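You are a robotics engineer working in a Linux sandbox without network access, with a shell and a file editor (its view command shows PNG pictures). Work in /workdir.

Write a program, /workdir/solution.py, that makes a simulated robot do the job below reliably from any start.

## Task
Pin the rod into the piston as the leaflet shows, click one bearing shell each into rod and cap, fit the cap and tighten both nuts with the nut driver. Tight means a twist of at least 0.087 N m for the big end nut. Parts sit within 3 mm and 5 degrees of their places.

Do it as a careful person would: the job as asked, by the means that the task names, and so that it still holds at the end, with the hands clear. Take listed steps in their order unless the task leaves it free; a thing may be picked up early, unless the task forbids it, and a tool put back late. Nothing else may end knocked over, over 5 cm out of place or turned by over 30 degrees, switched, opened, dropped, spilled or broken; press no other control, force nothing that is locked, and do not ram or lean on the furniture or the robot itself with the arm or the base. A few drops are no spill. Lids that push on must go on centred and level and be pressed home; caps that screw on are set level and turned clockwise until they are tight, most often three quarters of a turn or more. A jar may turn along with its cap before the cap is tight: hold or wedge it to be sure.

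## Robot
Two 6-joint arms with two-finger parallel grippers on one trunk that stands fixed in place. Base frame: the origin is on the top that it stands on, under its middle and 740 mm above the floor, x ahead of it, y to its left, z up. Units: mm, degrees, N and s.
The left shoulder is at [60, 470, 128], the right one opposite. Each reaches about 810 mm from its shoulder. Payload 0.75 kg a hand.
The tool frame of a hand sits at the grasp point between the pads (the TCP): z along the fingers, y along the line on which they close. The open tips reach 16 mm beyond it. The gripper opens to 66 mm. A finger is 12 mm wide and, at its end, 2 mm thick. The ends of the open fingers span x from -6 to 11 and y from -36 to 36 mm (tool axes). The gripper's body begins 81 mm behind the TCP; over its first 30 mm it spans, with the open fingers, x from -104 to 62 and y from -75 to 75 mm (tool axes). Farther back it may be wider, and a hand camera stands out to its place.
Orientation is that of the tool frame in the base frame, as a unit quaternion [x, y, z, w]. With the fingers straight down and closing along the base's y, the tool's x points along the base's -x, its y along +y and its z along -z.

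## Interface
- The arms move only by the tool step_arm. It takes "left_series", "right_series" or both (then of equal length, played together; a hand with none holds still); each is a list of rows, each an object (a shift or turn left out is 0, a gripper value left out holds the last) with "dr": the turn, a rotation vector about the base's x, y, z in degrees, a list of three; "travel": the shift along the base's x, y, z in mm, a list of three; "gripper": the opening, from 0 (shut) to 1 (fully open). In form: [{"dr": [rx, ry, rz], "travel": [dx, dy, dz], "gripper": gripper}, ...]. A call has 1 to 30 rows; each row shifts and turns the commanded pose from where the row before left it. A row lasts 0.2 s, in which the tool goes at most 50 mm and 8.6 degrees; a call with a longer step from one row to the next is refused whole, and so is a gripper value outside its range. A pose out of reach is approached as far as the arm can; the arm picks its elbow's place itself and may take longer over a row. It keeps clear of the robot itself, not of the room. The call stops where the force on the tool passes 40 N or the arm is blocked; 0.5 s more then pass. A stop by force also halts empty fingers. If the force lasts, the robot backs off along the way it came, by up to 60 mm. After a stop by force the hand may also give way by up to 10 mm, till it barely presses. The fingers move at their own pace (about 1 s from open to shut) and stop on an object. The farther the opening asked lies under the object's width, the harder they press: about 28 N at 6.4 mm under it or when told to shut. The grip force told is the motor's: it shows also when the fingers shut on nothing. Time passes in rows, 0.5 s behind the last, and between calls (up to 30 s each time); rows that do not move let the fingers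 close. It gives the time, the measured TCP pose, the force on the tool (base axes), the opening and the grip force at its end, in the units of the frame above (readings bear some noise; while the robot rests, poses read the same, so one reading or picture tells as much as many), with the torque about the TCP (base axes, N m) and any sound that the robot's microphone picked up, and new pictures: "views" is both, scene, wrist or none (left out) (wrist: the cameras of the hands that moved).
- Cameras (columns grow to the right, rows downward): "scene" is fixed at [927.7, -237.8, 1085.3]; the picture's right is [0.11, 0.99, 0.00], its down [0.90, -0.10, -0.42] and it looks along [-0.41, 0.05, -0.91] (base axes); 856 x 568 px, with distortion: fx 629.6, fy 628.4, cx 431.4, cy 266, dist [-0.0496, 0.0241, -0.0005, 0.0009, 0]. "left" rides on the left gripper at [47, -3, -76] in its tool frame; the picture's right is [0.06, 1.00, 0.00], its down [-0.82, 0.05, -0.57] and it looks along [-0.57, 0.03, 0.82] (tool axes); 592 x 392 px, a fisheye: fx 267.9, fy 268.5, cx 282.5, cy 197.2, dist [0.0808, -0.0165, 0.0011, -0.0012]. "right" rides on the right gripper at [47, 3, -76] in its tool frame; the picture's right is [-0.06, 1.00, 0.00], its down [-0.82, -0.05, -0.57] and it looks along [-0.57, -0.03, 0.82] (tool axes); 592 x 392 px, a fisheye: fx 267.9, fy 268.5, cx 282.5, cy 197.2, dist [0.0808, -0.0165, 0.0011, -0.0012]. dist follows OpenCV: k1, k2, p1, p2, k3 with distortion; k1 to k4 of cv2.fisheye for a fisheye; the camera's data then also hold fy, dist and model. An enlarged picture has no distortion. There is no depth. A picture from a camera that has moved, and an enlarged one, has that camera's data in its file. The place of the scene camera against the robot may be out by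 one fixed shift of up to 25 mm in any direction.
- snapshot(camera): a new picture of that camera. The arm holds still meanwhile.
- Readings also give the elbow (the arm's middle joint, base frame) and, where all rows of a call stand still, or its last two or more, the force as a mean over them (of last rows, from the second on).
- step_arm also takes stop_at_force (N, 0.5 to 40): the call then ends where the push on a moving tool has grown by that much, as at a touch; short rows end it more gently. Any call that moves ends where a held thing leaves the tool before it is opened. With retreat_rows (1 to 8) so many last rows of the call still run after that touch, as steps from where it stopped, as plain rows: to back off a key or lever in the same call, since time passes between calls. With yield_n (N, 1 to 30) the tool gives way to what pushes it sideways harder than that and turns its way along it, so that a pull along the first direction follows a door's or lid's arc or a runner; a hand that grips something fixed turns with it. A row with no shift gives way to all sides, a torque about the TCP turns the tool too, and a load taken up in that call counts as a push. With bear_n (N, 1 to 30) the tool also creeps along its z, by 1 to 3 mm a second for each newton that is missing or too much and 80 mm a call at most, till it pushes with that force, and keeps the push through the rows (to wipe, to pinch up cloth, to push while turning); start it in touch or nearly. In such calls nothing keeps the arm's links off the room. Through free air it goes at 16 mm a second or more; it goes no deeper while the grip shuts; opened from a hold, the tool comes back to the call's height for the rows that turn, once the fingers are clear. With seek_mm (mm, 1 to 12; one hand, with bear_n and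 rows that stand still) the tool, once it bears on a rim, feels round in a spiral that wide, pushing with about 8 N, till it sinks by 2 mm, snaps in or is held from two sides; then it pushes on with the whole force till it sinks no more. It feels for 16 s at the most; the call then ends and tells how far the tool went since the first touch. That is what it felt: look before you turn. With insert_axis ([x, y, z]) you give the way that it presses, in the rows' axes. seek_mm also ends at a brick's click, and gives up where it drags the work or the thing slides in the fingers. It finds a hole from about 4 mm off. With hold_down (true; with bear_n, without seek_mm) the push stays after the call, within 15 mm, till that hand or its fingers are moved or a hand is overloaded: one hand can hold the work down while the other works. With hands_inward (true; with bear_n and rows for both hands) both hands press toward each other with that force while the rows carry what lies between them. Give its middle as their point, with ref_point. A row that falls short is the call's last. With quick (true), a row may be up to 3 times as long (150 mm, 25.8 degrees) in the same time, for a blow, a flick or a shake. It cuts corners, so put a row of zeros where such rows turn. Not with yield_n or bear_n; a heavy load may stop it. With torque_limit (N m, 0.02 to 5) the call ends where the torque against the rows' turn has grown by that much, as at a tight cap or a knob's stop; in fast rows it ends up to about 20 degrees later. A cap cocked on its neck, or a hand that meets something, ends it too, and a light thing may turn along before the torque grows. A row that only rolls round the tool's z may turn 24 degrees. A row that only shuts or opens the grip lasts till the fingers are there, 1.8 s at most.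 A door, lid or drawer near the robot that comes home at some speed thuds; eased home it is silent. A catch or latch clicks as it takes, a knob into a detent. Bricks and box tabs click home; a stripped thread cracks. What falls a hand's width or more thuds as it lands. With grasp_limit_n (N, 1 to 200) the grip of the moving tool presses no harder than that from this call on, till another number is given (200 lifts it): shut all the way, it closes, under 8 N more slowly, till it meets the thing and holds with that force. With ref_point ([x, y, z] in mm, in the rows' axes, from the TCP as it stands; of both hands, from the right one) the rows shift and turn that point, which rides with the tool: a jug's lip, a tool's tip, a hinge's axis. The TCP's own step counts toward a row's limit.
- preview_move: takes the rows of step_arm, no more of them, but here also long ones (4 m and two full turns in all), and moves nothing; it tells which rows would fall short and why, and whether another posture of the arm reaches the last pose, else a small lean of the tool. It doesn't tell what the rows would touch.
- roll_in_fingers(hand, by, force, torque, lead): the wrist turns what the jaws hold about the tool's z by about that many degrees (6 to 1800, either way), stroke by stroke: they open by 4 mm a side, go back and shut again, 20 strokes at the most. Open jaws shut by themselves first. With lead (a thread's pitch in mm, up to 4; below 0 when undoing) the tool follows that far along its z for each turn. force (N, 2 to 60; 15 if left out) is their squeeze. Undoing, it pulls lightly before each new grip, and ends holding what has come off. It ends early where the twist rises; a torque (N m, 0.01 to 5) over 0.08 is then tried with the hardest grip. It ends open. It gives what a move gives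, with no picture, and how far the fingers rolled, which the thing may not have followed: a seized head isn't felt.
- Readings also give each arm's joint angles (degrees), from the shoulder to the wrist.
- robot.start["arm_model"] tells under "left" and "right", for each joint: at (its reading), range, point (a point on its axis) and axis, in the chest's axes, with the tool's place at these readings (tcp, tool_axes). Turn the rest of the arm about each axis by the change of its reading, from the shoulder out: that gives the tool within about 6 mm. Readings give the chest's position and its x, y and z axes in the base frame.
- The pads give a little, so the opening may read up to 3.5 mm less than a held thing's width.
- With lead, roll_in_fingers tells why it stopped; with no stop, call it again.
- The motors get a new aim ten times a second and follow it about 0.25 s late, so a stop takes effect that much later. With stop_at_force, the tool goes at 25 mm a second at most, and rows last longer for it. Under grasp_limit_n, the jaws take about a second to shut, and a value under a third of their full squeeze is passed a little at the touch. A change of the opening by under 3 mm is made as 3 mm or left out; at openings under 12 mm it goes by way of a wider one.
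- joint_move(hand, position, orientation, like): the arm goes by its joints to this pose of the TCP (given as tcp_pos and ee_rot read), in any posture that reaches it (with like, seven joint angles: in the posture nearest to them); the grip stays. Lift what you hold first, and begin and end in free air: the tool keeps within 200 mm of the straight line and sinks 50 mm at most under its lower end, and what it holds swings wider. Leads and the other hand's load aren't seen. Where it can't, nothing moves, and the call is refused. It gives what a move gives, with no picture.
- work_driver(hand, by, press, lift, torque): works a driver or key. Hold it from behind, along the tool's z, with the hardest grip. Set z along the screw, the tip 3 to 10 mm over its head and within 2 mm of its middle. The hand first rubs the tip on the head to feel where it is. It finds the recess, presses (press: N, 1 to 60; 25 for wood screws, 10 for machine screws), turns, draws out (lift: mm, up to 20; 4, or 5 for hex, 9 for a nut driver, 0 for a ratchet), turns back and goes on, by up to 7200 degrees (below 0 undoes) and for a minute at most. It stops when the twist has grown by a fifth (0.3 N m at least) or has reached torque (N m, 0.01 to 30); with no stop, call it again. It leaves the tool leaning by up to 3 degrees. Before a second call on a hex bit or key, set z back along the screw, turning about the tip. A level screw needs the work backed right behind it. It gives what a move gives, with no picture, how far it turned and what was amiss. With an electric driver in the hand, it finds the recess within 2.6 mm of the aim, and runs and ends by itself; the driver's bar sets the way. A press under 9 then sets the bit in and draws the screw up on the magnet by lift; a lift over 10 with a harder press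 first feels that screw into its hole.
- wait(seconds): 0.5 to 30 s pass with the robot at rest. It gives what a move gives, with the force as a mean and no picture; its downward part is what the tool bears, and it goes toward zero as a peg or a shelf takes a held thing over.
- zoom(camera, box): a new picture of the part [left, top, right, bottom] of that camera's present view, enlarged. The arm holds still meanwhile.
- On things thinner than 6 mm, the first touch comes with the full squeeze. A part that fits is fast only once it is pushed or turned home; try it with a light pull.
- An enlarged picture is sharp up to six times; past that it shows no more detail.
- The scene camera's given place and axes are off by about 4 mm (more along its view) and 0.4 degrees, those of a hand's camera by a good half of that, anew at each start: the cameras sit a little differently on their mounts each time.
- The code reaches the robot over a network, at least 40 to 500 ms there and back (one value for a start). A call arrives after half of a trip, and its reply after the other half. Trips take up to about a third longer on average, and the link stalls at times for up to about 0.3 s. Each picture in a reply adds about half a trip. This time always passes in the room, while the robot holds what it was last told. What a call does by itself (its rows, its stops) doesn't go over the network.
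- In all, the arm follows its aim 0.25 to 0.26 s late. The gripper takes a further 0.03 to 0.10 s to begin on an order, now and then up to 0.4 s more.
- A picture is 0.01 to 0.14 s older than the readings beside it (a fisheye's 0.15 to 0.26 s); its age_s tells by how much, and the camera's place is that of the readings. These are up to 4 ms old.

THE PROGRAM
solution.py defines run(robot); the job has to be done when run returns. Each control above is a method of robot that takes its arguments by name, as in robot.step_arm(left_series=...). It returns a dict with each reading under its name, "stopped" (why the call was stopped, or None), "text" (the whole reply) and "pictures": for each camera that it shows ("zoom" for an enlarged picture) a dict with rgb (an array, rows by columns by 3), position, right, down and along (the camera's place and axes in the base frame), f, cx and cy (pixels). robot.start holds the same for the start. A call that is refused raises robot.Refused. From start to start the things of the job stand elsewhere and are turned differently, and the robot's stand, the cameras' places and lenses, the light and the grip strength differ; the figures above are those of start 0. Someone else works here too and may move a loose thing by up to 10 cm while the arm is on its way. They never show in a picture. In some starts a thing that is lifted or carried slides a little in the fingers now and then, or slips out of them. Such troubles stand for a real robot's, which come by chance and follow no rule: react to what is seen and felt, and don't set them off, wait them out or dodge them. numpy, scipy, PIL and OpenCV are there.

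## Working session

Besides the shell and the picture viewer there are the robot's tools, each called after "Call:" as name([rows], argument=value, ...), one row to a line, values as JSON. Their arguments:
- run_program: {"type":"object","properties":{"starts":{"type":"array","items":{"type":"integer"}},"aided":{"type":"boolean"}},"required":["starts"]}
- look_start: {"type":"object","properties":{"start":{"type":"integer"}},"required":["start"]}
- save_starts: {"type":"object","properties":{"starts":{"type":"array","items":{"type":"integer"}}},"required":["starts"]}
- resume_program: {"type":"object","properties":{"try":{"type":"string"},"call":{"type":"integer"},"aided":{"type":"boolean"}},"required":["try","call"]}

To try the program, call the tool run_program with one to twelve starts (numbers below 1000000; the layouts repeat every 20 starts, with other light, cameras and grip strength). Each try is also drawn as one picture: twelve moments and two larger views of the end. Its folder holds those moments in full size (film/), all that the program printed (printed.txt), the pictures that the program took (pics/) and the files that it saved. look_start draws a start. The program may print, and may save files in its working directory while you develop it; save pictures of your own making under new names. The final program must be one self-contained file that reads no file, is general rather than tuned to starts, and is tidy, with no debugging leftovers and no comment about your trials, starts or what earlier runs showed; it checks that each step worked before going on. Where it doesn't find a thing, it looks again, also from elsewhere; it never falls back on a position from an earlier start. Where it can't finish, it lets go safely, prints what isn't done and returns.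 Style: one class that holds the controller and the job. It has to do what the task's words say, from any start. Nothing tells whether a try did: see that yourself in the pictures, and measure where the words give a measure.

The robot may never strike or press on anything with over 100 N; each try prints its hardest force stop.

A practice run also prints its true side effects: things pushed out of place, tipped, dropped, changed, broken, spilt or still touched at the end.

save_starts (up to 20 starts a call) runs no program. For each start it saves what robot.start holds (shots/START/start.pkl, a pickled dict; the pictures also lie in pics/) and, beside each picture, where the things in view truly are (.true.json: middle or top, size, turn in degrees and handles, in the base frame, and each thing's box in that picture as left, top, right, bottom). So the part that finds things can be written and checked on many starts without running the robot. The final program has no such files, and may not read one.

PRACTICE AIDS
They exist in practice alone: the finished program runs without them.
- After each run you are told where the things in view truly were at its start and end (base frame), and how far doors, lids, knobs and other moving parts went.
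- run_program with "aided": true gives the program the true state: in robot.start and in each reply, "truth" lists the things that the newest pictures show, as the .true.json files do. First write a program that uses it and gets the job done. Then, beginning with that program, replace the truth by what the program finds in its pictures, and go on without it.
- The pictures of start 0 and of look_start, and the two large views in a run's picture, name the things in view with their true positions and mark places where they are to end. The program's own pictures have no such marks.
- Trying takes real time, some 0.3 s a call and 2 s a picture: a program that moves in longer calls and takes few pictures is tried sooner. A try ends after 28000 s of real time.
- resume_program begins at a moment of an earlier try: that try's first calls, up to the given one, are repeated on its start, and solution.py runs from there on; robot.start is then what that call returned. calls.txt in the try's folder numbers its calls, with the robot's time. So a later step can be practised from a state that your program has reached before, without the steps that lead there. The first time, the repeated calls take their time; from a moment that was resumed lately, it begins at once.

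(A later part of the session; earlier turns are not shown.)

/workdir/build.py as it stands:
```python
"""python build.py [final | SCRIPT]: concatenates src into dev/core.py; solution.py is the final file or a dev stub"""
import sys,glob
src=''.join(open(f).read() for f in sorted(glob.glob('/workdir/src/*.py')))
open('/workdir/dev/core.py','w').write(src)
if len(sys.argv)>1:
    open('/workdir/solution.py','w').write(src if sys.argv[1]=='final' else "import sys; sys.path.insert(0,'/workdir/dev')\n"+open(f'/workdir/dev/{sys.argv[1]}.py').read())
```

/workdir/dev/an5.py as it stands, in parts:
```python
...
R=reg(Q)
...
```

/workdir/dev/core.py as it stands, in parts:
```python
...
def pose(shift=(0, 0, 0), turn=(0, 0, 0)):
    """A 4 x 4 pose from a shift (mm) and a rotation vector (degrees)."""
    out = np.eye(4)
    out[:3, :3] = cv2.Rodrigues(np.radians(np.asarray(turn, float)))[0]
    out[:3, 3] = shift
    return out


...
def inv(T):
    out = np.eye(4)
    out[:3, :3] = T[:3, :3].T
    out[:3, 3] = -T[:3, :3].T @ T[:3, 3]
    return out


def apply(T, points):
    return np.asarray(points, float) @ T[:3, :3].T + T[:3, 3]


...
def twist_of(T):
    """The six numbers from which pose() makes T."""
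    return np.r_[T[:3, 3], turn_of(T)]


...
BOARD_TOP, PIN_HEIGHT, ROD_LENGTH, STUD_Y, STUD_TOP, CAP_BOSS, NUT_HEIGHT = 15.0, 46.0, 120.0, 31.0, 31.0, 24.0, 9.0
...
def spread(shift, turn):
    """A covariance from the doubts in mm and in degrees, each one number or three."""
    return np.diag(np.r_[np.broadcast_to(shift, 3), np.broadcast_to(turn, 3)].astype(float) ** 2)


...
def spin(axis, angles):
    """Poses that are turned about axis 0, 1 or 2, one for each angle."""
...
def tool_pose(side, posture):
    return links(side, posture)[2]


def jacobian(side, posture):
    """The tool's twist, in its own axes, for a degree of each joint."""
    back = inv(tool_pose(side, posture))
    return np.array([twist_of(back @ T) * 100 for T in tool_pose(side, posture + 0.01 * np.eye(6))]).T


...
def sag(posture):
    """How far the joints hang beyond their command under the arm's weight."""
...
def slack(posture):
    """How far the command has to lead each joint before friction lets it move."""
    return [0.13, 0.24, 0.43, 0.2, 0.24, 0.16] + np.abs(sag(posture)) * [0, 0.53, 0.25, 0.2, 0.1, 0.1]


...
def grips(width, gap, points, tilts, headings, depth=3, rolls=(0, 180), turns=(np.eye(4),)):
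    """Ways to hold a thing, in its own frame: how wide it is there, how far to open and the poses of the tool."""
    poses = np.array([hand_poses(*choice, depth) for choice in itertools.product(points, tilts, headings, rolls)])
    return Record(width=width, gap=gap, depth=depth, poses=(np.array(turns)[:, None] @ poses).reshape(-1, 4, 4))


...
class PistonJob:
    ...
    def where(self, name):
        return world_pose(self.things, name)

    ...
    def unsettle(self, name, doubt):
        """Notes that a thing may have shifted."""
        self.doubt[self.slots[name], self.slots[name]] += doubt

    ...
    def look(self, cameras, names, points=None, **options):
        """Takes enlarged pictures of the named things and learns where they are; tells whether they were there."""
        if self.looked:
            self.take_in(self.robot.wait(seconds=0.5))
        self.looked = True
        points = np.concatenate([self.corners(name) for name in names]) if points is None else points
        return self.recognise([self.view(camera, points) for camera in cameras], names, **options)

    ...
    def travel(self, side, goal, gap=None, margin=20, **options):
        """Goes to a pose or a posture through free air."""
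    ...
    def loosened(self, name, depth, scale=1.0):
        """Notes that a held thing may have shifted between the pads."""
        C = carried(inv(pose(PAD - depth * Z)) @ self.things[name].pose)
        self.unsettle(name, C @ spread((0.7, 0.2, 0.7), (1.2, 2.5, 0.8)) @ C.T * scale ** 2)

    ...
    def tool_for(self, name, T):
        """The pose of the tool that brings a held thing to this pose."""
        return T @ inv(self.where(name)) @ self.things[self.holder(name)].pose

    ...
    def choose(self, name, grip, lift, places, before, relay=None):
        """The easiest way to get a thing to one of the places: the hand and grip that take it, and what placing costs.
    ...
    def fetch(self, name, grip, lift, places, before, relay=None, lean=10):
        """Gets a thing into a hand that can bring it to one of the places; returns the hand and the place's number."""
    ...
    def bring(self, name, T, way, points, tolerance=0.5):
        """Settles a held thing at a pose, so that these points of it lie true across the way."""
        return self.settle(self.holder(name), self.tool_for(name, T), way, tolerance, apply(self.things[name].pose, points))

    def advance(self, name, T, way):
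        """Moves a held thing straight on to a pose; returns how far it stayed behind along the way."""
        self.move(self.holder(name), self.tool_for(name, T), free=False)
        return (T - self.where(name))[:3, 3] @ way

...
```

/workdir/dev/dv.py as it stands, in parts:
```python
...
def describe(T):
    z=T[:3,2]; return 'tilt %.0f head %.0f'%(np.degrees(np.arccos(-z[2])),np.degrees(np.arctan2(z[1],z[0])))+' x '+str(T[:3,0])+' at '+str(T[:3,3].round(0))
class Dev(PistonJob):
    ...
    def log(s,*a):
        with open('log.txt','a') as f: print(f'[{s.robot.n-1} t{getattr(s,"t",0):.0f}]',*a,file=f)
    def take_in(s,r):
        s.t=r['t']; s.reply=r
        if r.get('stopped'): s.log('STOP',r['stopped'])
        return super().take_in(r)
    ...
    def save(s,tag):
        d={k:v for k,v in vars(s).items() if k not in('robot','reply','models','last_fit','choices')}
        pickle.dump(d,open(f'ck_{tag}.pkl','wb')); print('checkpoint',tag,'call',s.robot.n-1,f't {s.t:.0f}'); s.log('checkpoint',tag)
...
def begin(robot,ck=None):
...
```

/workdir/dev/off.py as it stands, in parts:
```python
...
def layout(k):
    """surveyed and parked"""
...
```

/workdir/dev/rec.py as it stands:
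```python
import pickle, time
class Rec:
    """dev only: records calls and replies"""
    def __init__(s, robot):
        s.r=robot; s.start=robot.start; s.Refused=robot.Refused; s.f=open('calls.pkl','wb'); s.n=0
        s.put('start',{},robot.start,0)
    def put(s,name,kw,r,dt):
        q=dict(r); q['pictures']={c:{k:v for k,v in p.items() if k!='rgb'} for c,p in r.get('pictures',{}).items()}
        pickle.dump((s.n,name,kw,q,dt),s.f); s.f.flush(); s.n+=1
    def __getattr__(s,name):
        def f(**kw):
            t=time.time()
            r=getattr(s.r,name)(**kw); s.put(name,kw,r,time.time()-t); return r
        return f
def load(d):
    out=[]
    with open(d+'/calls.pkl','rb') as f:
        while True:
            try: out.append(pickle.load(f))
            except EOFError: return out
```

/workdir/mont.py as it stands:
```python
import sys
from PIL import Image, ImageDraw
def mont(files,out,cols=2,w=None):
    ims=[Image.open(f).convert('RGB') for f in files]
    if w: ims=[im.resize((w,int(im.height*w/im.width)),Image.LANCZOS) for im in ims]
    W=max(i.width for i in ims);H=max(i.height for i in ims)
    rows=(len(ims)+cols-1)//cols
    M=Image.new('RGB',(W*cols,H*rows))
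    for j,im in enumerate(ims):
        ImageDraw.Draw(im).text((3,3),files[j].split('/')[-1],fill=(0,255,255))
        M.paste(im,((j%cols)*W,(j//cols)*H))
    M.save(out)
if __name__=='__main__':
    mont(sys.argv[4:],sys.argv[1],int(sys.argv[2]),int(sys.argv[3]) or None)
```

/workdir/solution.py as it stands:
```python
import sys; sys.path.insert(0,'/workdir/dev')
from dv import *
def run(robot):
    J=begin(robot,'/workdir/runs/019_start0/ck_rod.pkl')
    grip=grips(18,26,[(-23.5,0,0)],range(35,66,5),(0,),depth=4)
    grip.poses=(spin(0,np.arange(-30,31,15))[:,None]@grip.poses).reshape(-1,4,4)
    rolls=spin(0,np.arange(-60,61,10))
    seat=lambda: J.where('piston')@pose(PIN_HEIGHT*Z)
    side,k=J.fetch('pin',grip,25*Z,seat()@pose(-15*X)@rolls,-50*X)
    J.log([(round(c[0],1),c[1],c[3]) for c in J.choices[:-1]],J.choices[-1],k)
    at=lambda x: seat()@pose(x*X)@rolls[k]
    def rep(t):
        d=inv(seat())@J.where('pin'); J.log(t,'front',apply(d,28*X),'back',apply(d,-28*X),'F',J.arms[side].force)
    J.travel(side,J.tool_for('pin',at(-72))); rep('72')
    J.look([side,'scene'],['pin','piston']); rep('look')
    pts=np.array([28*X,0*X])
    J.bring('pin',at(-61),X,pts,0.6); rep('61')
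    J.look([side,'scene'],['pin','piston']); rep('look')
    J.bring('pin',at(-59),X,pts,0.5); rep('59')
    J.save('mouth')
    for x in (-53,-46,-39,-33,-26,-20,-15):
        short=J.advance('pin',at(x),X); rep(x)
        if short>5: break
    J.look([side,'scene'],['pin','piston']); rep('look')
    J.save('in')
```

```bash
cd /workdir/dev; cat > t1.py <<'EOF'
from off import *
for k in range(20):
    J=layout(k); print(k,end=' ')
    J.things['rod'].pose=pose(166*Z)
    grip=grips(18,25,[(23.5,0,0)],range(20,56,5),(180,),4,turns=spin(0,np.arange(0,360,30)))
    relay=grips(18,25,[(x,0,0) for x in (0,2,4)],range(5,36,5),(0,),4,turns=spin(0,np.arange(-10,26,5)))
    rolls=spin(2,180)@spin(0,np.arange(0,360,5)); seat=J.where('piston')@pose(PIN_HEIGHT*Z)
    c=J.choose('pin',grip,25*Z,seat@pose(-15*X)@rolls,-50*X,relay); print('      ',c.placing.min().round(1))
EOF
python t1.py | paste - -
```

```text
0 choose pin [('l', 22959.4), ('l', 22987.5), ('r', 22982.5), ('r', 5.8)] tilt 25 head 35 x [-0.94  0.09 -0.33] at [  61. -153.   47.] 2.6s	       0.0
1 choose pin [('l', 22960.7), ('l', 22964.4), ('r', 22959.4), ('r', 7.4)] tilt 25 head 35 x [-0.94  0.09 -0.33] at [  61. -153.   47.] 2.4s	       1.3
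2 choose pin [('l', 22959.4), ('l', 22964.5), ('r', 22959.5), ('r', 5.8)] tilt 25 head 35 x [-0.94  0.09 -0.33] at [  61. -153.   47.] 2.7s	       0.0
3 choose pin [('l', 22961.3), ('l', 22964.4), ('r', 22959.4), ('r', 8.7)] tilt 25 head 35 x [-0.94  0.09 -0.33] at [  59. -153.   47.] 2.5s	       1.9
4 choose pin [('l', 22959.4), ('l', 22964.4), ('r', 22959.4), ('r', 5.8)] tilt 25 head 35 x [-0.94  0.09 -0.33] at [  61. -153.   47.] 2.6s	       0.0
5 choose pin [('l', 22959.4), ('l', 22965.7), ('r', 22960.7), ('r', 5.0)] tilt 7 head 45 x [-1.    0.01 -0.09] at [  62. -151.   47.] 2.8s	       0.0
6 choose pin [('l', 22959.4), ('l', 22989.2), ('r', 22984.2), ('r', 5.8)] tilt 25 head 35 x [-0.94  0.09 -0.33] at [  61. -153.   47.] 2.8s	       0.0
7 choose pin [('l', 22959.5), ('l', 22965.0), ('r', 22960.0), ('r', 5.9)] tilt 25 head 35 x [-0.94  0.09 -0.33] at [  61. -153.   47.] 2.6s	       0.1
8 choose pin [('l', 22959.4), ('l', 22964.4), ('r', 22959.4), ('r', 5.8)] tilt 25 head 35 x [-0.94  0.09 -0.33] at [  61. -153.   47.] 2.2s	       0.0
9 choose pin [('l', 22959.4), ('l', 22964.4), ('r', 22959.4), ('r', 5.0)] tilt 21 head 13 x [-0.94  0.03 -0.34] at [  59. -151.   47.] 2.4s	       0.0
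10 choose pin [('l', 22959.7), ('l', 22965.7), ('r', 22960.7), ('r', 5.3)] tilt 15 head 0 x [-0.97  0.   -0.26] at [  60. -150.   47.] 2.7s	       0.3
11 choose pin [('l', 22959.4), ('l', 22964.4), ('r', 6637.9), ('r', 5.0)] tilt 5 head 0 x [-1.    0.   -0.09] at [  62. -150.   47.] 3.1s	       0.0
12 choose pin [('l', 22959.4), ('l', 22964.6), ('r', 22959.6), ('r', 5.8)] tilt 25 head 35 x [-0.94  0.09 -0.33] at [  61. -153.   47.] 2.4s	       0.0
13 choose pin [('l', 22959.4), ('l', 22964.4), ('r', 22959.4), ('r', 5.8)] tilt 25 head 35 x [-0.94  0.09 -0.33] at [  61. -153.   47.] 2.5s	       0.0
14 choose pin [('l', 22959.4), ('l', 22968.1), ('r', 22963.1), ('r', 5.8)] tilt 25 head 35 x [-0.94  0.09 -0.33] at [  61. -153.   47.] 2.7s	       0.0
15 choose pin [('l', 22959.4), ('l', 22964.4), ('r', 22959.4), ('r', 5.0)] tilt 7 head 45 x [-1.    0.01 -0.09] at [  62. -151.   47.] 3.3s	       0.0
16 choose pin [('l', 231.6), ('l', 22964.4), ('r', 22959.4), ('r', 6.3)] tilt 25 head 11 x [-0.91  0.04 -0.42] at [  60. -151.   47.] 4.2s	       0.0
17 choose pin [('l', 22959.4), ('l', 22971.1), ('r', 22966.1), ('r', 5.8)] tilt 25 head 35 x [-0.94  0.09 -0.33] at [  61. -153.   47.] 2.3s	       0.0
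18 choose pin [('l', 22959.4), ('l', 22966.5), ('r', 22961.5), ('r', 5.8)] tilt 25 head 35 x [-0.94  0.09 -0.33] at [  61. -153.   47.] 2.3s	       0.0
19 choose pin [('l', 22959.4), ('l', 22984.5), ('r', 22979.5), ('r', 5.8)] tilt 25 head 35 x [-0.94  0.09 -0.33] at [  61. -153.   47.] 2.2s	       0.0
```

```bash
cd /workdir && cat > dev/x4.py <<'EOF'
from dv import *
def run(robot):
    J=begin(robot,'/workdir/runs/019_start0/ck_rod.pkl')
    grip=grips(18,25,[(23.5,0,0)],range(20,56,5),(180,),4,turns=spin(0,np.arange(0,360,30)))
    relay=grips(18,25,[(x,0,0) for x in (0,2,4)],range(5,36,5),(0,),4,turns=spin(0,np.arange(-10,26,5)))
    rolls=spin(2,180)@spin(0,np.arange(0,360,5))
    seat=lambda: J.where('piston')@pose(PIN_HEIGHT*Z)
    side,k=J.fetch('pin',grip,25*Z,seat()@pose(-15*X)@rolls,-50*X,relay,lean=90)
    at=lambda x: seat()@pose(x*X)@rolls[k]
    J.log(describe(J.tool_for('pin',at(-15))))
    def rep(t):
        d=inv(seat())@J.where('pin'); J.log(t,'front',apply(d,-28*X),'back',apply(d,28*X),'F',J.arms[side].force)
    J.travel(side,J.tool_for('pin',at(-70))); rep('70')
    J.look([side,'scene'],['pin','piston']); rep('look')
    pts=np.array([-28*X,0*X])
    J.bring('pin',at(-61),X,pts,0.8); rep('61')
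    J.look([side,'scene'],['pin','piston']); rep('look')
    J.bring('pin',at(-58),X,pts,0.5); rep('58')
    J.k=k; J.save('mouth')
    for x in (-53,-46,-39,-33,-26,-20,-15):
        short=J.advance('pin',at(x),X); rep(x)
        if short>5: break
    J.look([side,'scene'],['pin','piston']); rep('look')
    J.save('in')
EOF
python build.py x4
```

```text
(no output)
```

Call:
resume_program(try="019_start0", call=70)

```text
start 0: the program ran to its end; ended at 203 s after 60 calls; force stops 0; side effects: pr pin is still touched; picture: runs/022_start0/film.png
truly, at the start (base frame, mm): forged piston rod middle [485.0, -130.0, 100.0], turned 90.0 degrees; wrist pin middle [615.0, -120.0, 35.0], turned 90.0 degrees; big end cap middle [485.0, 190.0, 34.0], turned 90.0 degrees; bearing shell middle [615.0, -240.0, 35.0], turned 90.0 degrees; bearing shell middle [515.0, -240.0, 35.0], turned 90.0 degrees; big end nut middle [395.0, 108.0, 20.0], turned 117.0 degrees; big end nut middle [457.0, 264.0, 20.0], turned -54.0 degrees; mailer leaflet middle [233.0, -860.0, 173.0], turned 90.0 degrees; piston leaflet middle [243.0, -34.0, 133.0], turned 90.0 degrees; stubby nut driver middle [575.0, 310.0, 64.0], turned 90.0 degrees; piston parts board middle [535.0, 30.0, 81.0], turned 90.0 degrees; slipper piston middle [555.0, 30.0, 41.0], turned 90.0 degrees; cylinder head leaflet middle [27.0, -860.0, 173.0], turned 90.0 degrees
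truly, at the end (base frame, mm): forged piston rod middle [556.0, 30.0, 113.0], turned 90.0 degrees; wrist pin middle [499.0, 22.0, 44.0], turned -93.0 degrees; big end cap middle [485.0, 190.0, 34.0], turned 90.0 degrees; bearing shell middle [615.0, -240.0, 35.0], turned 90.0 degrees; bearing shell middle [515.0, -240.0, 35.0], turned 90.0 degrees; big end nut middle [457.0, 264.0, 20.0], turned -54.0 degrees; piston parts board middle [535.0, 30.0, 81.0], turned 90.0 degrees; slipper piston middle [556.0, 30.0, 41.0], turned 90.0 degrees; piston leaflet middle [243.0, -34.0, 133.0], turned 90.0 degrees; stubby nut driver middle [575.0, 310.0, 64.0], turned 90.0 degrees
checkpoint mouth call 122 t 199
checkpoint in call 126 t 202
```

```bash
cd /workdir && cat runs/022_start0/log.txt; python mont.py pics/m.png 2 950 $(ls runs/022_start0/look_*.jpg | tail -8)
```

```text
[70 t113] choose pin [('l', 22568.1), ('l', 22591.9), ('r', 22802.1), ('r', 5.3)] tilt 22 head 26 x [-0.94  0.06 -0.34] at [  61. -152.   47.] 2.6s
[73 t128] look ['right camera'] ok {'pin': (0.92, 191), 'board': (0.99, 126)} 0.1s
[73 t128]       right [-0.56  0.72  0.29 -0.07  0.02 -0.13]
[75 t130] look ['right camera'] ok {'pin': (0.92, 191), 'board': (0.92, 108)} 0.1s
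[75 t130]       right [-0.37 -0.01 -0.64 -0.    0.03  0.01]
[84 t141] settle right 1.28 in 9
[85 t142] fingers right 0 -> 16.8 force 27.7
[88 t145] look ['right camera'] ok {'pin': (0.91, 185), 'board': (0.77, 84)} 0.1s
[88 t145]       pin [ 1.25  0.    0.55  0.08 -0.1   0.01]
[88 t145]       right [ 0.61 -0.05  0.17 -0.05  0.06 -0.07]
[92 t157] look ['left camera'] ok {'pin': (0.97, 186)} 0.1s
[92 t157]       right [-0.22 -0.04  0.41 -0.01  0.03  0.02]
[92 t157]       left [-0.31 -0.33 -0.02  0.06 -0.04 -0.01]
[94 t159] look ['left camera'] ok {'pin': (0.95, 186)} 0.0s
[94 t159]       left [ 0.16  0.32  0.11 -0.   -0.   -0.1 ]
[99 t167] settle left 0.41 in 5
[100 t169] fingers left 0 -> 16.8 force 28.4
[101 t170] fingers right 25 -> 24.8 force 0.0
[104 t176] look ['left camera'] ok {'pin': (0.94, 197)} 0.1s
[104 t176]       pin [-1.29  0.2  -0.1  -0.28 -0.05 -0.08]
[104 t176] tilt 41 head -6 x [-0.76 -0.06 -0.64] at [-44.   1.  58.]
[105 t181] 70 front [-43.32   1.69  -2.05] back [-99.32   1.61  -1.77] F [0.5 0.9 1.8]
[107 t181] look ['left camera', 'scene camera'] ok {'piston': (0.74, 443), 'board': (0.92, 1001), 'pin': (0.9, 238)} 0.6s
[107 t181]       left [ 0.31 -0.04  1.   -0.13  0.01  0.05]
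[107 t181] look front [-42.87   1.64  -3.19] back [-98.86   1.49  -2.88] F [0.5 0.9 1.8]
[110 t186] settle left 0.45 in 3
[110 t186] 61 front [-33.39  -0.4    0.15] back [-89.39  -0.35   0.14] F [-6.3  9.5  0.9]
[112 t186] look ['left camera', 'scene camera'] ok {'piston': (0.77, 429), 'board': (0.91, 1039), 'pin': (0.89, 213)} 0.1s
[112 t186]       left [-0.52 -0.25 -0.16  0.04 -0.07 -0.07]
[112 t186] look front [-33.09  -0.62   0.65] back [-89.09  -0.64   0.67] F [-6.3  9.5  0.9]
[122 t199] settle left 0.71 in 10
[122 t199] 58 front [-30.    -0.63   0.32] back [-86.    -0.53   0.23] F [-5.3  9.5 -0.8]
[122 t199] checkpoint mouth
[123 t200] -53 front [-28.68  -3.26  -0.41] back [-84.68  -2.99  -0.3 ] F [-8.4  8.3  1.3]
[124 t202] -46 front [-28.    -7.25  -2.72] back [-84.    -6.78  -2.25] F [-12.8  12.4   0.3]
[126 t202] look ['left camera', 'scene camera'] FAIL {'piston': (0.44, 228), 'board': (0.91, 1030), 'pin': (0.86, 198)} 0.4s
[126 t202] look front [-28.    -7.25  -2.72] back [-84.    -6.78  -2.25] F [-12.8  12.4   0.3]
[126 t202] checkpoint in
```

View /workdir/pics/m.png

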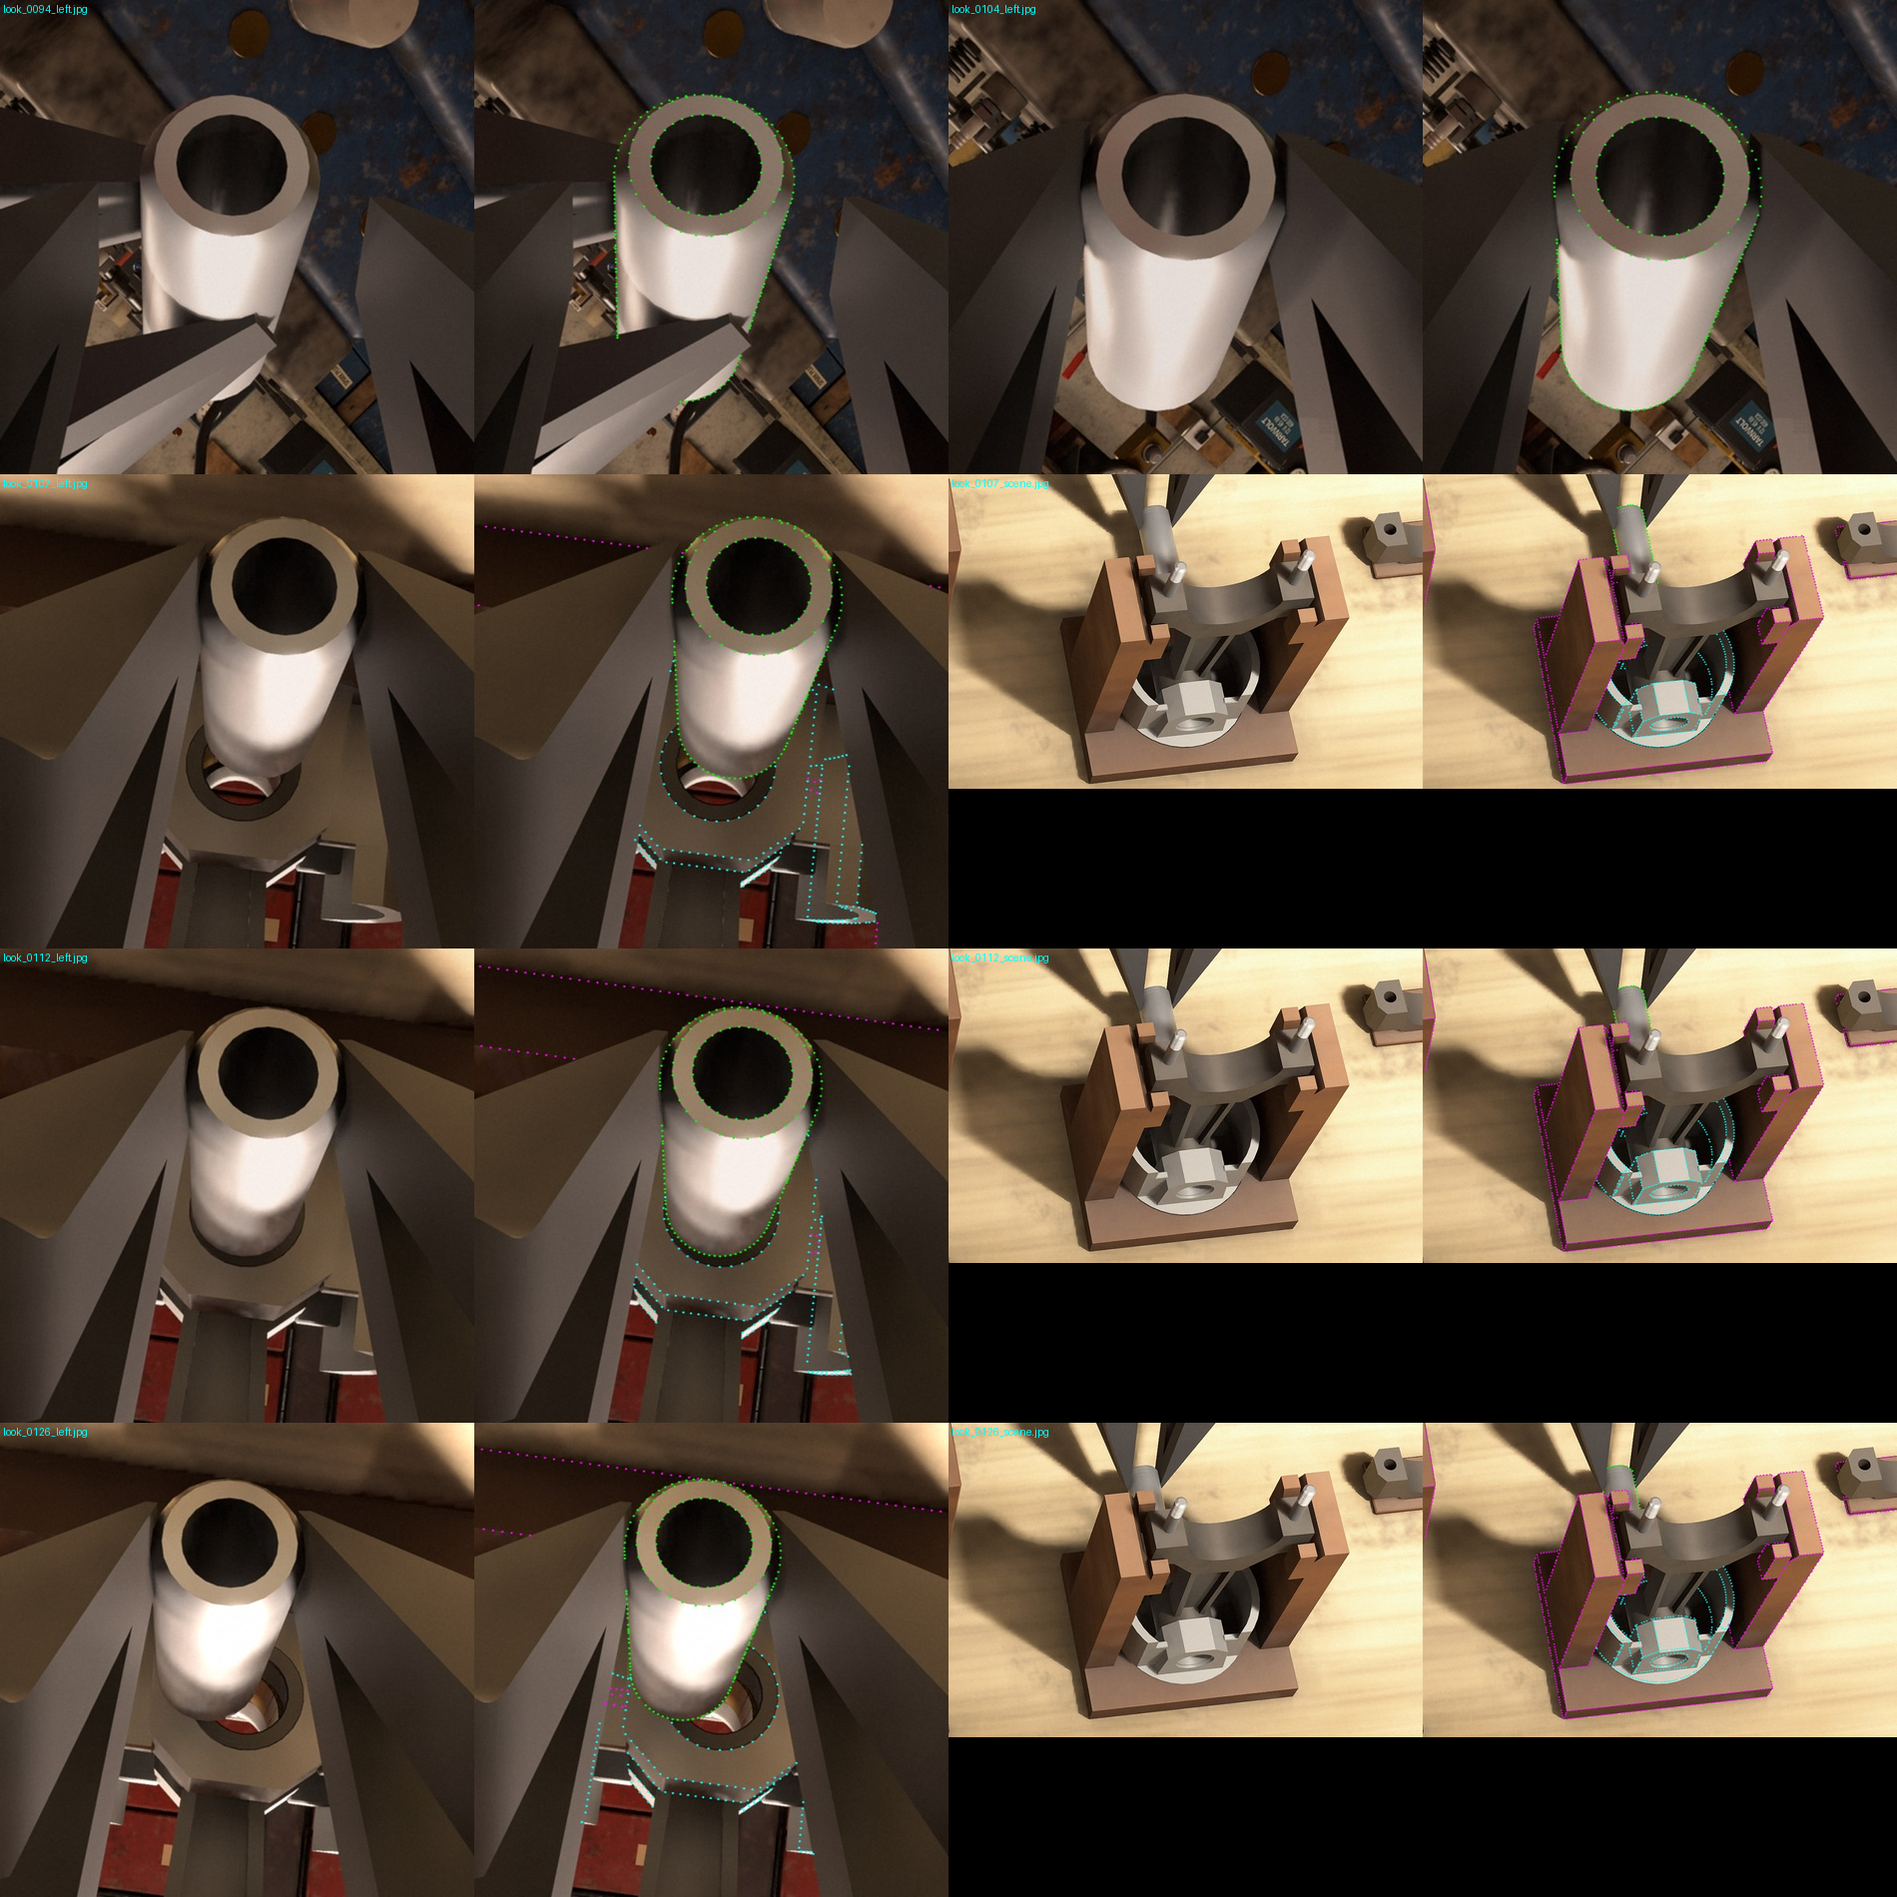

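```bash
cd /workdir/dev && cat > an4.py <<'EOF'
import sys
from dv import *
def loadm(d):
    out=[]
    with open(d+'/moves.pkl','rb') as f:
        while True:
            try: out.append(pickle.load(f))
            except EOFError: return out
if __name__=='__main__':
    a,b=map(int,sys.argv[2:4])
    for m in loadm('/workdir/runs/'+sys.argv[1]):
        if a<=m['n']<=b:
            e=(tool_pose(m['side'],m['q'])-tool_pose(m['side'],m['aim']))[:3,3]
            print(m['n'],m['side'][0],'mv',m['moves'],'q-c-sag',m['q']-m['cmd']-sag(m['q']),'miss',m['q']-m['aim'],e.round(1)); l=m
    print(l['q'],'slack',slack(l['q']),'bias',l['bias'],'play',l['play'])
EOF
python an4.py 022_start0 76 84;python an4.py 022_start0 105 124
```

```text
76 r mv [-0.23  2.66 -2.08  0.41 -0.29 -0.08] q-c-sag [ 0.3  -1.24  0.76 -0.63 -0.19  0.17] miss [ 0.14 -0.22  0.25 -0.35 -0.4   0.01] [0.2 0.9 1.5]
77 r mv [-0.02 -0.25  0.13 -0.09  0.74  0.42] q-c-sag [ 0.13  1.27 -0.89  0.17  0.15 -0.48] miss [-0.07  0.27 -0.35  0.    0.47 -0.32] [-0.  -1.  -1.4]
78 r mv [-0.05  0.23 -0.08  0.45 -0.76 -0.13] q-c-sag [ 0.25 -0.79 -0.1  -0.29  0.17  0.24] miss [ 0.06  0.33 -0.71  0.06 -0.03  0.13] [1.4 2.  1. ]
79 r mv [ 0.06 -0.82  1.12 -0.51  0.34  0.31] q-c-sag [-0.26  1.09 -0.46  0.21  0.04 -0.46] miss [-0.09 -0.17  0.08  0.03  0.05 -0.15] [ 0.3 -0.9  1.3]
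80 r mv [-0.03  0.67 -0.51  0.42 -0.34 -0.3 ] q-c-sag [ 0.28 -0.99  0.34 -0.17 -0.19  0.25] miss [ 0.08 -0.12 -0.28  0.13 -0.38  0.15] [1.2 2.5 3.7]
81 r mv [ 0.04 -0.38  0.69 -0.58  0.69  0.3 ] q-c-sag [-0.25  0.98 -0.28  0.27  0.09 -0.5 ] miss [-0.08 -0.19  0.21  0.06  0.12 -0.2 ] [-0.3 -1.1  0.6]
82 r mv [-0.04  0.69 -0.64  0.39 -0.41 -0.25] q-c-sag [ 0.25 -1.21  0.4  -0.27 -0.09  0.25] miss [ 0.06 -0.26 -0.04 -0.01 -0.16  0.15] [0.5 1.1 3.4]
83 r mv [ 0.06 -0.24  0.45 -0.44  0.47  0.3 ] q-c-sag [-0.26  1.11 -0.32  0.41 -0.16 -0.57] miss [-0.1   0.08  0.05  0.18 -0.16 -0.27] [ 0.5 -0.3 -1. ]
84 r mv [-0.02  0.42 -0.48  0.27 -0.14 -0.18] q-c-sag [ 0.2  -1.18  0.56  0.01 -0.28  0.11] miss [ 0.01 -0.1   0.14  0.26 -0.3   0.  ] [-0.1  1.1  0.5]
[33.62 52.93 42.6  -3.67 60.02 37.86] slack [0.13 1.03 0.55 0.22 0.26 0.16] bias [-0.01  0.03 -0.08 -0.02  0.02  0.09] play [ 0.05  0.08 -0.13  0.05 -0.22  0.04]
108 l mv [ 0.82  0.86 -2.02 -0.51  0.08  1.61] q-c-sag [-0.   -0.76  0.33 -0.01 -0.01  0.15] miss [ 0.15  0.18 -0.15 -0.25  0.14  0.28] [ 1.   1.1 -1.5]
109 l mv [-0.44 -0.48  0.7   0.69 -0.43 -0.77] q-c-sag [ 0.24  1.07 -0.47 -0.62  0.2   0.61] miss [ 0.11  0.06  0.14 -0.39 -0.09  0.44] [-0.2  0.9 -2.1]
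110 l mv [ 0.18  0.26 -0.72 -0.06  0.39  0.06] q-c-sag [-0.15 -0.87  0.51  0.11 -0.32 -0.12] miss [-0.03 -0.07  0.11  0.   -0.14 -0.09] [-0.4 -0.3  0.1]
113 l mv [-0.01  0.08 -0.01  0.32 -0.13  0.09] q-c-sag [ 0.23 -0.79  0.31 -0.26  0.3  -0.03] miss [ 0.05  0.06 -0.16  0.12  0.08  0.  ] [1.  0.1 0.6]
114 l mv [ 0.24  0.26 -0.41 -0.57  0.22  0.5 ] q-c-sag [-0.25 -0.67  0.03 -0.03  0.23  0.24] miss [-0.11  0.18 -0.44 -0.16  0.48  0.27] [-0.3 -0.7  0.4]
115 l mv [-0.17 -0.49  1.01  0.61 -0.78 -0.77] q-c-sag [ 0.23  1.16 -0.54 -0.4   0.3   0.31] miss [ 0.02  0.1  -0.02 -0.07  0.03 -0.03] [ 0.   0.3 -1. ]
116 l mv [ 0.26  0.22 -0.57 -0.38  0.28  0.53] q-c-sag [-0.14 -0.95  0.74  0.44 -0.46 -0.53] miss [ 0.05 -0.21  0.5   0.38 -0.41 -0.58] [ 0.   0.8 -0.1]
117 l mv [-0.33 -0.1   0.07  0.07  0.11  0.08] q-c-sag [ 0.19  1.11 -0.49 -0.41  0.14  0.2 ] miss [-0.02 -0.    0.02 -0.08  0.33  0.3 ] [-0.4  1.1 -0.4]
118 l mv [ 0.3   0.32 -0.6  -0.37 -0.02  0.2 ] q-c-sag [-0.07 -0.94  0.83  0.43 -0.15 -0.29] miss [ 0.1  -0.07  0.34  0.24 -0.41 -0.19] [ 0.4  0.6 -0.8]
119 l mv [-0.38 -0.24  0.23  0.21  0.11 -0.31] q-c-sag [ 0.22  0.98 -0.14 -0.16 -0.33  0.25] miss [ 0.03 -0.13  0.35  0.15 -0.14 -0.03] [-0.3  1.  -0.6]
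120 l mv [ 0.25  0.44 -0.93 -0.6   0.44  0.53] q-c-sag [-0.12 -0.87  0.37 -0.08 -0.12  0.21] miss [ 0.02  0.04 -0.27 -0.33  0.08  0.31] [ 0.1 -0.7  0.7]
121 l mv [-0.3  -0.35  0.84  0.78 -0.37 -0.81] q-c-sag [ 0.17  1.   -0.1  -0.04 -0.05 -0.03] miss [-0.02 -0.02  0.19  0.29 -0.31 -0.33] [-0.1 -0.4 -0.3]
122 l mv [ 0.31  0.34 -0.77 -0.74  0.61  0.83] q-c-sag [-0.2  -0.81  0.39  0.29 -0.09  0.03] miss [-0.06  0.08 -0.15  0.09  0.11  0.09] [-0.  -0.6  0.2]
123 l mv [ 0.53  0.46 -0.84 -0.48 -0.06  0.75] q-c-sag [-0.6  -0.81  0.4   0.09  0.3  -0.07] miss [-0.45  0.04 -0.07 -0.13  0.16 -0.03] [-3.7 -3.  -0.3]
124 l mv [ 1.1   0.73 -1.36 -0.43 -0.07  1.23] q-c-sag [-1.23 -0.89  0.78 -0.16  0.18 -0.61] miss [-1.08 -0.03  0.31 -0.38  0.03 -0.57] [-10.   -6.6  -2.3]
[-57.98  39.55  72.51  44.81  46.92 -87.83] slack [0.13 0.94 0.54 0.25 0.24 0.16] bias [-0.02 -0.08 -0.12  0.01  0.01 -0.09] play [ 0.04  0.   -0.19 -0.03 -0.09 -0.03]
```

```bash
cd /workdir && cat > dev/x4.py <<'EOF'
from dv import *
def run(robot):
    J=begin(robot,'/workdir/runs/022_start0/ck_mouth.pkl'); k=J.k; side='left'; a=J.arms[side]
    rolls=spin(2,180)@spin(0,np.arange(0,360,5))
    seat=lambda: J.where('piston')@pose(PIN_HEIGHT*Z)
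    at=lambda x: seat()@pose(x*X)@rolls[k]
    def rep(t):
        d=inv(seat())@J.where('pin'); J.log(t,'front',apply(d,-28*X),'back',apply(d,28*X),'F',J.arms[side].force)
    for i in range(2):
        r=J.take_in(J.robot.step_arm(left_series=[{}],bear_n=12,seek_mm=4,insert_axis=(a.base[:3,:3].T@X).round(4).tolist()))
        J.log(r['text']); rep('seek')
        J.unsettle('piston',spread((0.7,0.7,0.05),(0.1,0.1,1))); J.unsettle('rod',spread(0.7,0.5)); J.loosened('pin',4)
        J.look([side,'scene'],['pin','piston','rod']); rep('look'); J.log('piston',twist_of(J.where('piston')),'rod',apply(J.where('rod'),-120*Z))
EOF
python build.py x4
```

```text
(no output)
```

Call:
resume_program(try="022_start0", call=122)

```text
start 0: the program ran to its end; ended at 219 s after 6 calls; force stops 0; side effects: pr pin is still touched; picture: runs/023_start0/film.png
truly, at the start (base frame, mm): forged piston rod middle [485.0, -130.0, 100.0], turned 90.0 degrees; wrist pin middle [615.0, -120.0, 35.0], turned 90.0 degrees; big end cap middle [485.0, 190.0, 34.0], turned 90.0 degrees; bearing shell middle [615.0, -240.0, 35.0], turned 90.0 degrees; bearing shell middle [515.0, -240.0, 35.0], turned 90.0 degrees; big end nut middle [395.0, 108.0, 20.0], turned 117.0 degrees; big end nut middle [457.0, 264.0, 20.0], turned -54.0 degrees; mailer leaflet middle [233.0, -860.0, 173.0], turned 90.0 degrees; piston leaflet middle [243.0, -34.0, 133.0], turned 90.0 degrees; stubby nut driver middle [575.0, 310.0, 64.0], turned 90.0 degrees; piston parts board middle [535.0, 30.0, 81.0], turned 90.0 degrees; slipper piston middle [555.0, 30.0, 41.0], turned 90.0 degrees; cylinder head leaflet middle [27.0, -860.0, 173.0], turned 90.0 degrees
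truly, at the end (base frame, mm): forged piston rod middle [578.0, 26.0, 113.0], turned 91.0 degrees; wrist pin middle [522.0, 3.0, 50.0], turned -84.0 degrees; big end cap middle [504.0, 185.0, 34.0], turned 91.0 degrees; bearing shell middle [641.0, -243.0, 35.0], turned 91.0 degrees; bearing shell middle [541.0, -245.0, 35.0], turned 91.0 degrees; big end nut middle [474.0, 259.0, 20.0], turned -53.0 degrees; piston parts board middle [557.0, 26.0, 81.0], turned 91.0 degrees; slipper piston middle [578.0, 26.0, 41.0], turned 93.0 degrees; piston leaflet middle [243.0, -34.0, 133.0], turned 90.0 degrees; stubby nut driver middle [592.0, 307.0, 64.0], turned 91.0 degrees
```

```bash
cd /workdir && cut -c1-900 runs/023_start0/log.txt
```

```text
[123 t209] STOP stopped in row 1 (left hand): it sank and bears again, or is held from two sides; the commanded pose is now the measured one
[123 t209] t: 208.7
left_tcp_pos: [488.4, 6.4, 58.5]
left_ee_rot: [-0.018, 0.934, -0.074, 0.348]
left_ft_force: [-1.4, 1.6, -0.2]
left_mean force: [-13.77, 8.77, 0.4]
left_moment: [-0.13, -0.05, -0.09]
left_finger_gap: 16.6
left_gripper_force: 28.0
left_joint angles: [55.8, 42.8, 0.0, 66.7, -40.7, 46.1, 80.6]
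left_elbow: [199.0, 265.0, 308.0]
right_tcp_pos: [303.3, -357.6, 335.6]
right_ee_rot: [-0.213, 0.973, 0.017, 0.084]
right_ft_force: [1.8, -0.2, 1.5]
right_mean force: [1.79, 1.19, 0.75]
right_moment: [-0.1, 0.15, -0.02]
right_finger_gap: 24.8
right_gripper_force: 0.1
right_joint angles: [24.9, -20.2, 0.0, 90.3, -0.2, 100.2, 0.2]
right_elbow: [17.0, -490.0, 430.0]
left joints allow a turn about the tool's z of: [250.0, -90.0]
the left tool went since the first touch: [15.3, -7.9, -1.8]
chest position: [-0.2, -0.1, 128.3]
chest axes: [[1.0, 0.0, 0.0], [0.0, 1.0, 0.0], [0.0, 0.0, 1.0]]
stopped in row 1 (left hand): it sank and bears again, or is held from two sides; the commanded pose is now the measured one
[123 t209] seek front [ -6.64 -17.1   -6.26] back [-62.55 -14.26  -4.93] F [-1.4  1.6 -0.2]
[125 t209] look ['left camera', 'scene camera'] FAIL {'piston': (0.24, 119), 'rod': (0.22, 179), 'pin': (0.13, 18), 'board': (0.12, 154)} 0.8s
[125 t209]       pin [-0.19 -0.07  0.07  0.    0.01 -0.48]
[125 t209]       left [ 0.32 -0.02  0.14  0.    0.06 -0.02]
[125 t209]       piston [ 0.45  0.1   0.02 -0.   -0.   -0.78]
[125 t209]       rod [ 0.75  0.84 -0.48 -0.27  0.13 -0.32]
[125 t209] look front [ -6.64 -17.1   -6.26] back [-62.55 -14.26  -4.93] F [-1.4  1.6 -0.2]
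[125 t209] piston [ 0.05 -0.08  0.02 -0.04  0.03 -0.14] rod [ 0.85 -1.4  45.25]
[126 t218] STOP stopped in row 1 (left hand): it sank and bears again, or is held from two sides; the commanded pose is now the measured one
[126 t218] t: 217.9
left_tcp_pos: [497.9, -6.1, 57.4]
left_ee_rot: [0.0, 0.938, -0.085, 0.336]
left_ft_force: [-4.8, 9.5, -0.1]
left_mean force: [-12.96, 8.98, 0.27]
left_moment: [-0.16, -0.14, -0.17]
left_finger_gap: 16.6
left_gripper_force: 28.2
left_joint angles: [55.0, 45.5, 0.0, 61.3, -36.0, 46.2, 74.1]
left_elbow: [207.0, 261.0, 296.0]
right_tcp_pos: [303.4, -357.6, 335.5]
right_ee_rot: [-0.213, 0.973, 0.017, 0.085]
right_ft_force: [0.5, 0.4, -0.2]
right_mean force: [0.57, 0.21, 0.96]
right_moment: [-0.04, 0.1, 0.0]
right_finger_gap: 24.8
right_gripper_force: 0.1
right_joint angles: [24.9, -20.2, 0.0, 90.3, -0.2, 100.1, 0.2]
right_elbow: [17.0, -490.0, 430.0]
left joints allow a turn about the tool's z of: [250.0, -100.0]
the left tool went since the first touch: [8.7, -5.8, -1.9]
chest position: [-0.2, -0.1, 128.3]
chest axes: [[1.0, 0.0, 0.0], [0.0, 1.0, 0.0], [0.0, 0.0, 1.0]]
stopped in row 1 (left hand): it sank and bears again, or is held from two sides; the commanded pose is now the measured one
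[126 t218] seek front [  2.18 -32.87  -8.35] back [-53.49 -27.4   -5.85] F [-4.8  9.5 -0.1]
[128 t218] look ['left camera', 'scene camera'] FAIL {'piston': (0.19, 105), 'rod': (0.18, 130), 'pin': (0.24, 32), 'board': (0.19, 292)} 1.4s
[128 t218]       pin [ 0.51 -0.36 -0.01  0.14  0.3   0.94]
[128 t218]       left [-0.78  0.28 -0.25  0.03 -0.05  0.19]
[128 t218]       piston [ 0.7  -0.91  0.    0.02  0.03  0.42]
[128 t218]       rod [ 1.84 -0.88  0.04 -0.23 -0.39  0.69]
[128 t218] look front [  2.18 -32.87  -8.35] back [-53.49 -27.4   -5.85] F [-4.8  9.5 -0.1]
[128 t218] piston [ 0.05 -0.08  0.02 -0.04  0.03 -0.14] rod [ 0.85 -1.4  45.25]
```

```bash
cd /workdir
cd dev && cat > an9.py <<'EOF'
from an5 import *
r=(E-sag(Q)+S*slack(Q)).reshape(-1,3,6); q=Q.reshape(-1,3,6)[:,0]; d=(r[:,0]-r[:,2])/np.sqrt(2)
tw=[]
for qq,dd in zip(q,d):
    Jt=jacobian('right',qq); R=(spin(2,-qq[0])@tool_pose('right',qq))[:3,:3]; t=Jt@dd; tw.append(np.r_[R@t[:3],R@t[3:]])
tw=np.array(tw); print('cartesian sd (radial,tangential,z | rot)',tw.std(0)); print(np.corrcoef(tw.T)); print(np.corrcoef(d.T))
EOF
python an9.py; cat x2.py | head -40; cat ../runs/017_start0/solution.py | head -50
```

```text
cartesian sd (radial,tangential,z | rot) [0.26 0.32 0.32 0.13 0.12 0.12]
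[[ 1.    0.   -0.1  -0.02  0.1   0.02]
 [ 0.    1.   -0.24 -0.31 -0.01 -0.04]
 [-0.1  -0.24  1.    0.18 -0.16 -0.01]
 [-0.02 -0.31  0.18  1.    0.04  0.  ]
 [ 0.1  -0.01 -0.16  0.04  1.   -0.  ]
 [ 0.02 -0.04 -0.01  0.   -0.    1.  ]]
[[ 1.   -0.08  0.2  -0.46 -0.09  0.39]
 [-0.08  1.   -0.84  0.05  0.74 -0.04]
 [ 0.2  -0.84  1.   -0.19 -0.73  0.15]
 [-0.46  0.05 -0.19  1.    0.08 -0.88]
 [-0.09  0.74 -0.73  0.08  1.   -0.07]
 [ 0.39 -0.04  0.15 -0.88 -0.07  1.  ]]
from dv import *
def jm(J,side,q):
    T=tool_pose(side,q)
    r=J.robot.joint_move(hand=side,position=T[:3,3].tolist(),orientation=Rotation.from_matrix(T[:3,:3]).as_quat().tolist(),like=J.reply[side+'_joint angles'])
    J.take_in(r); J.arms[side].command=T; return r
def run(robot):
    J=begin(robot,'/workdir/runs/012_start0/ck_cal.pkl'); side='right'; a=J.arms[side]; out=[]
    T0=hand_poses((0,-31,240),55,35); J.travel(side,T0)
    for mode in ('jm','y1','y4','p1','p1z'):
        dice=np.random.default_rng(1); E=[]
        for k in range(11):
            goal=pose(dice.normal(size=3)*1.0)@T0; q=J.posture(side,goal); d=np.array([.3,.5,-.6,.8,.6,.8])
            for s,qq in ((-1,q-d),(1,q)):
                cmd=qq-sag(qq)+s*np.sign(d)*slack(qq); c0=posture_for(side,a.command)
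                if mode=='jm': jm(J,side,cmd)
                elif mode=='y1': J.play(side,[cmd],yield_n=30)
                elif mode=='y4': J.play(side,np.linspace(c0,cmd,5)[1:],yield_n=30)
                elif mode=='p1': J.play(side,[cmd])
                elif mode=='p1z': J.play(side,[cmd]*4)
            E.append(np.r_[apply(J.things[side].pose,PAD)-apply(goal,PAD),a.posture-q])
        E=np.array(E)[1:]; J.log(mode,'mean',E.mean(0),'sd',E.std(0))
import sys; sys.path.insert(0,'/workdir/dev')
from dv import *
def jm(J,side,q):
    T=tool_pose(side,q)
    r=J.robot.joint_move(hand=side,position=T[:3,3].tolist(),orientation=Rotation.from_matrix(T[:3,:3]).as_quat().tolist(),like=J.reply[side+'_joint angles'])
    J.take_in(r); J.arms[side].command=T; return r
def run(robot):
    J=begin(robot,'/workdir/runs/012_start0/ck_cal.pkl'); side='right'; a=J.arms[side]; out=[]
    T0=hand_poses((0,-31,240),55,35); J.travel(side,T0)
    for mode in ('jm','y1','y4','p1','p1z'):
        dice=np.random.default_rng(1); E=[]
        for k in range(11):
            goal=pose(dice.normal(size=3)*1.0)@T0; q=J.posture(side,goal); d=np.array([.3,.5,-.6,.8,.6,.8])
            for s,qq in ((-1,q-d),(1,q)):
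                cmd=qq-sag(qq)+s*np.sign(d)*slack(qq); c0=posture_for(side,a.command)
                if mode=='jm': jm(J,side,cmd)
                elif mode=='y1': J.play(side,[cmd],yield_n=30)
                elif mode=='y4': J.play(side,np.linspace(c0,cmd,5)[1:],yield_n=30)
                elif mode=='p1': J.play(side,[cmd])
                elif mode=='p1z': J.play(side,[cmd]*4)
            E.append(np.r_[apply(J.things[side].pose,PAD)-apply(goal,PAD),a.posture-q])
        E=np.array(E)[1:]; J.log(mode,'mean',E.mean(0),'sd',E.std(0))
```

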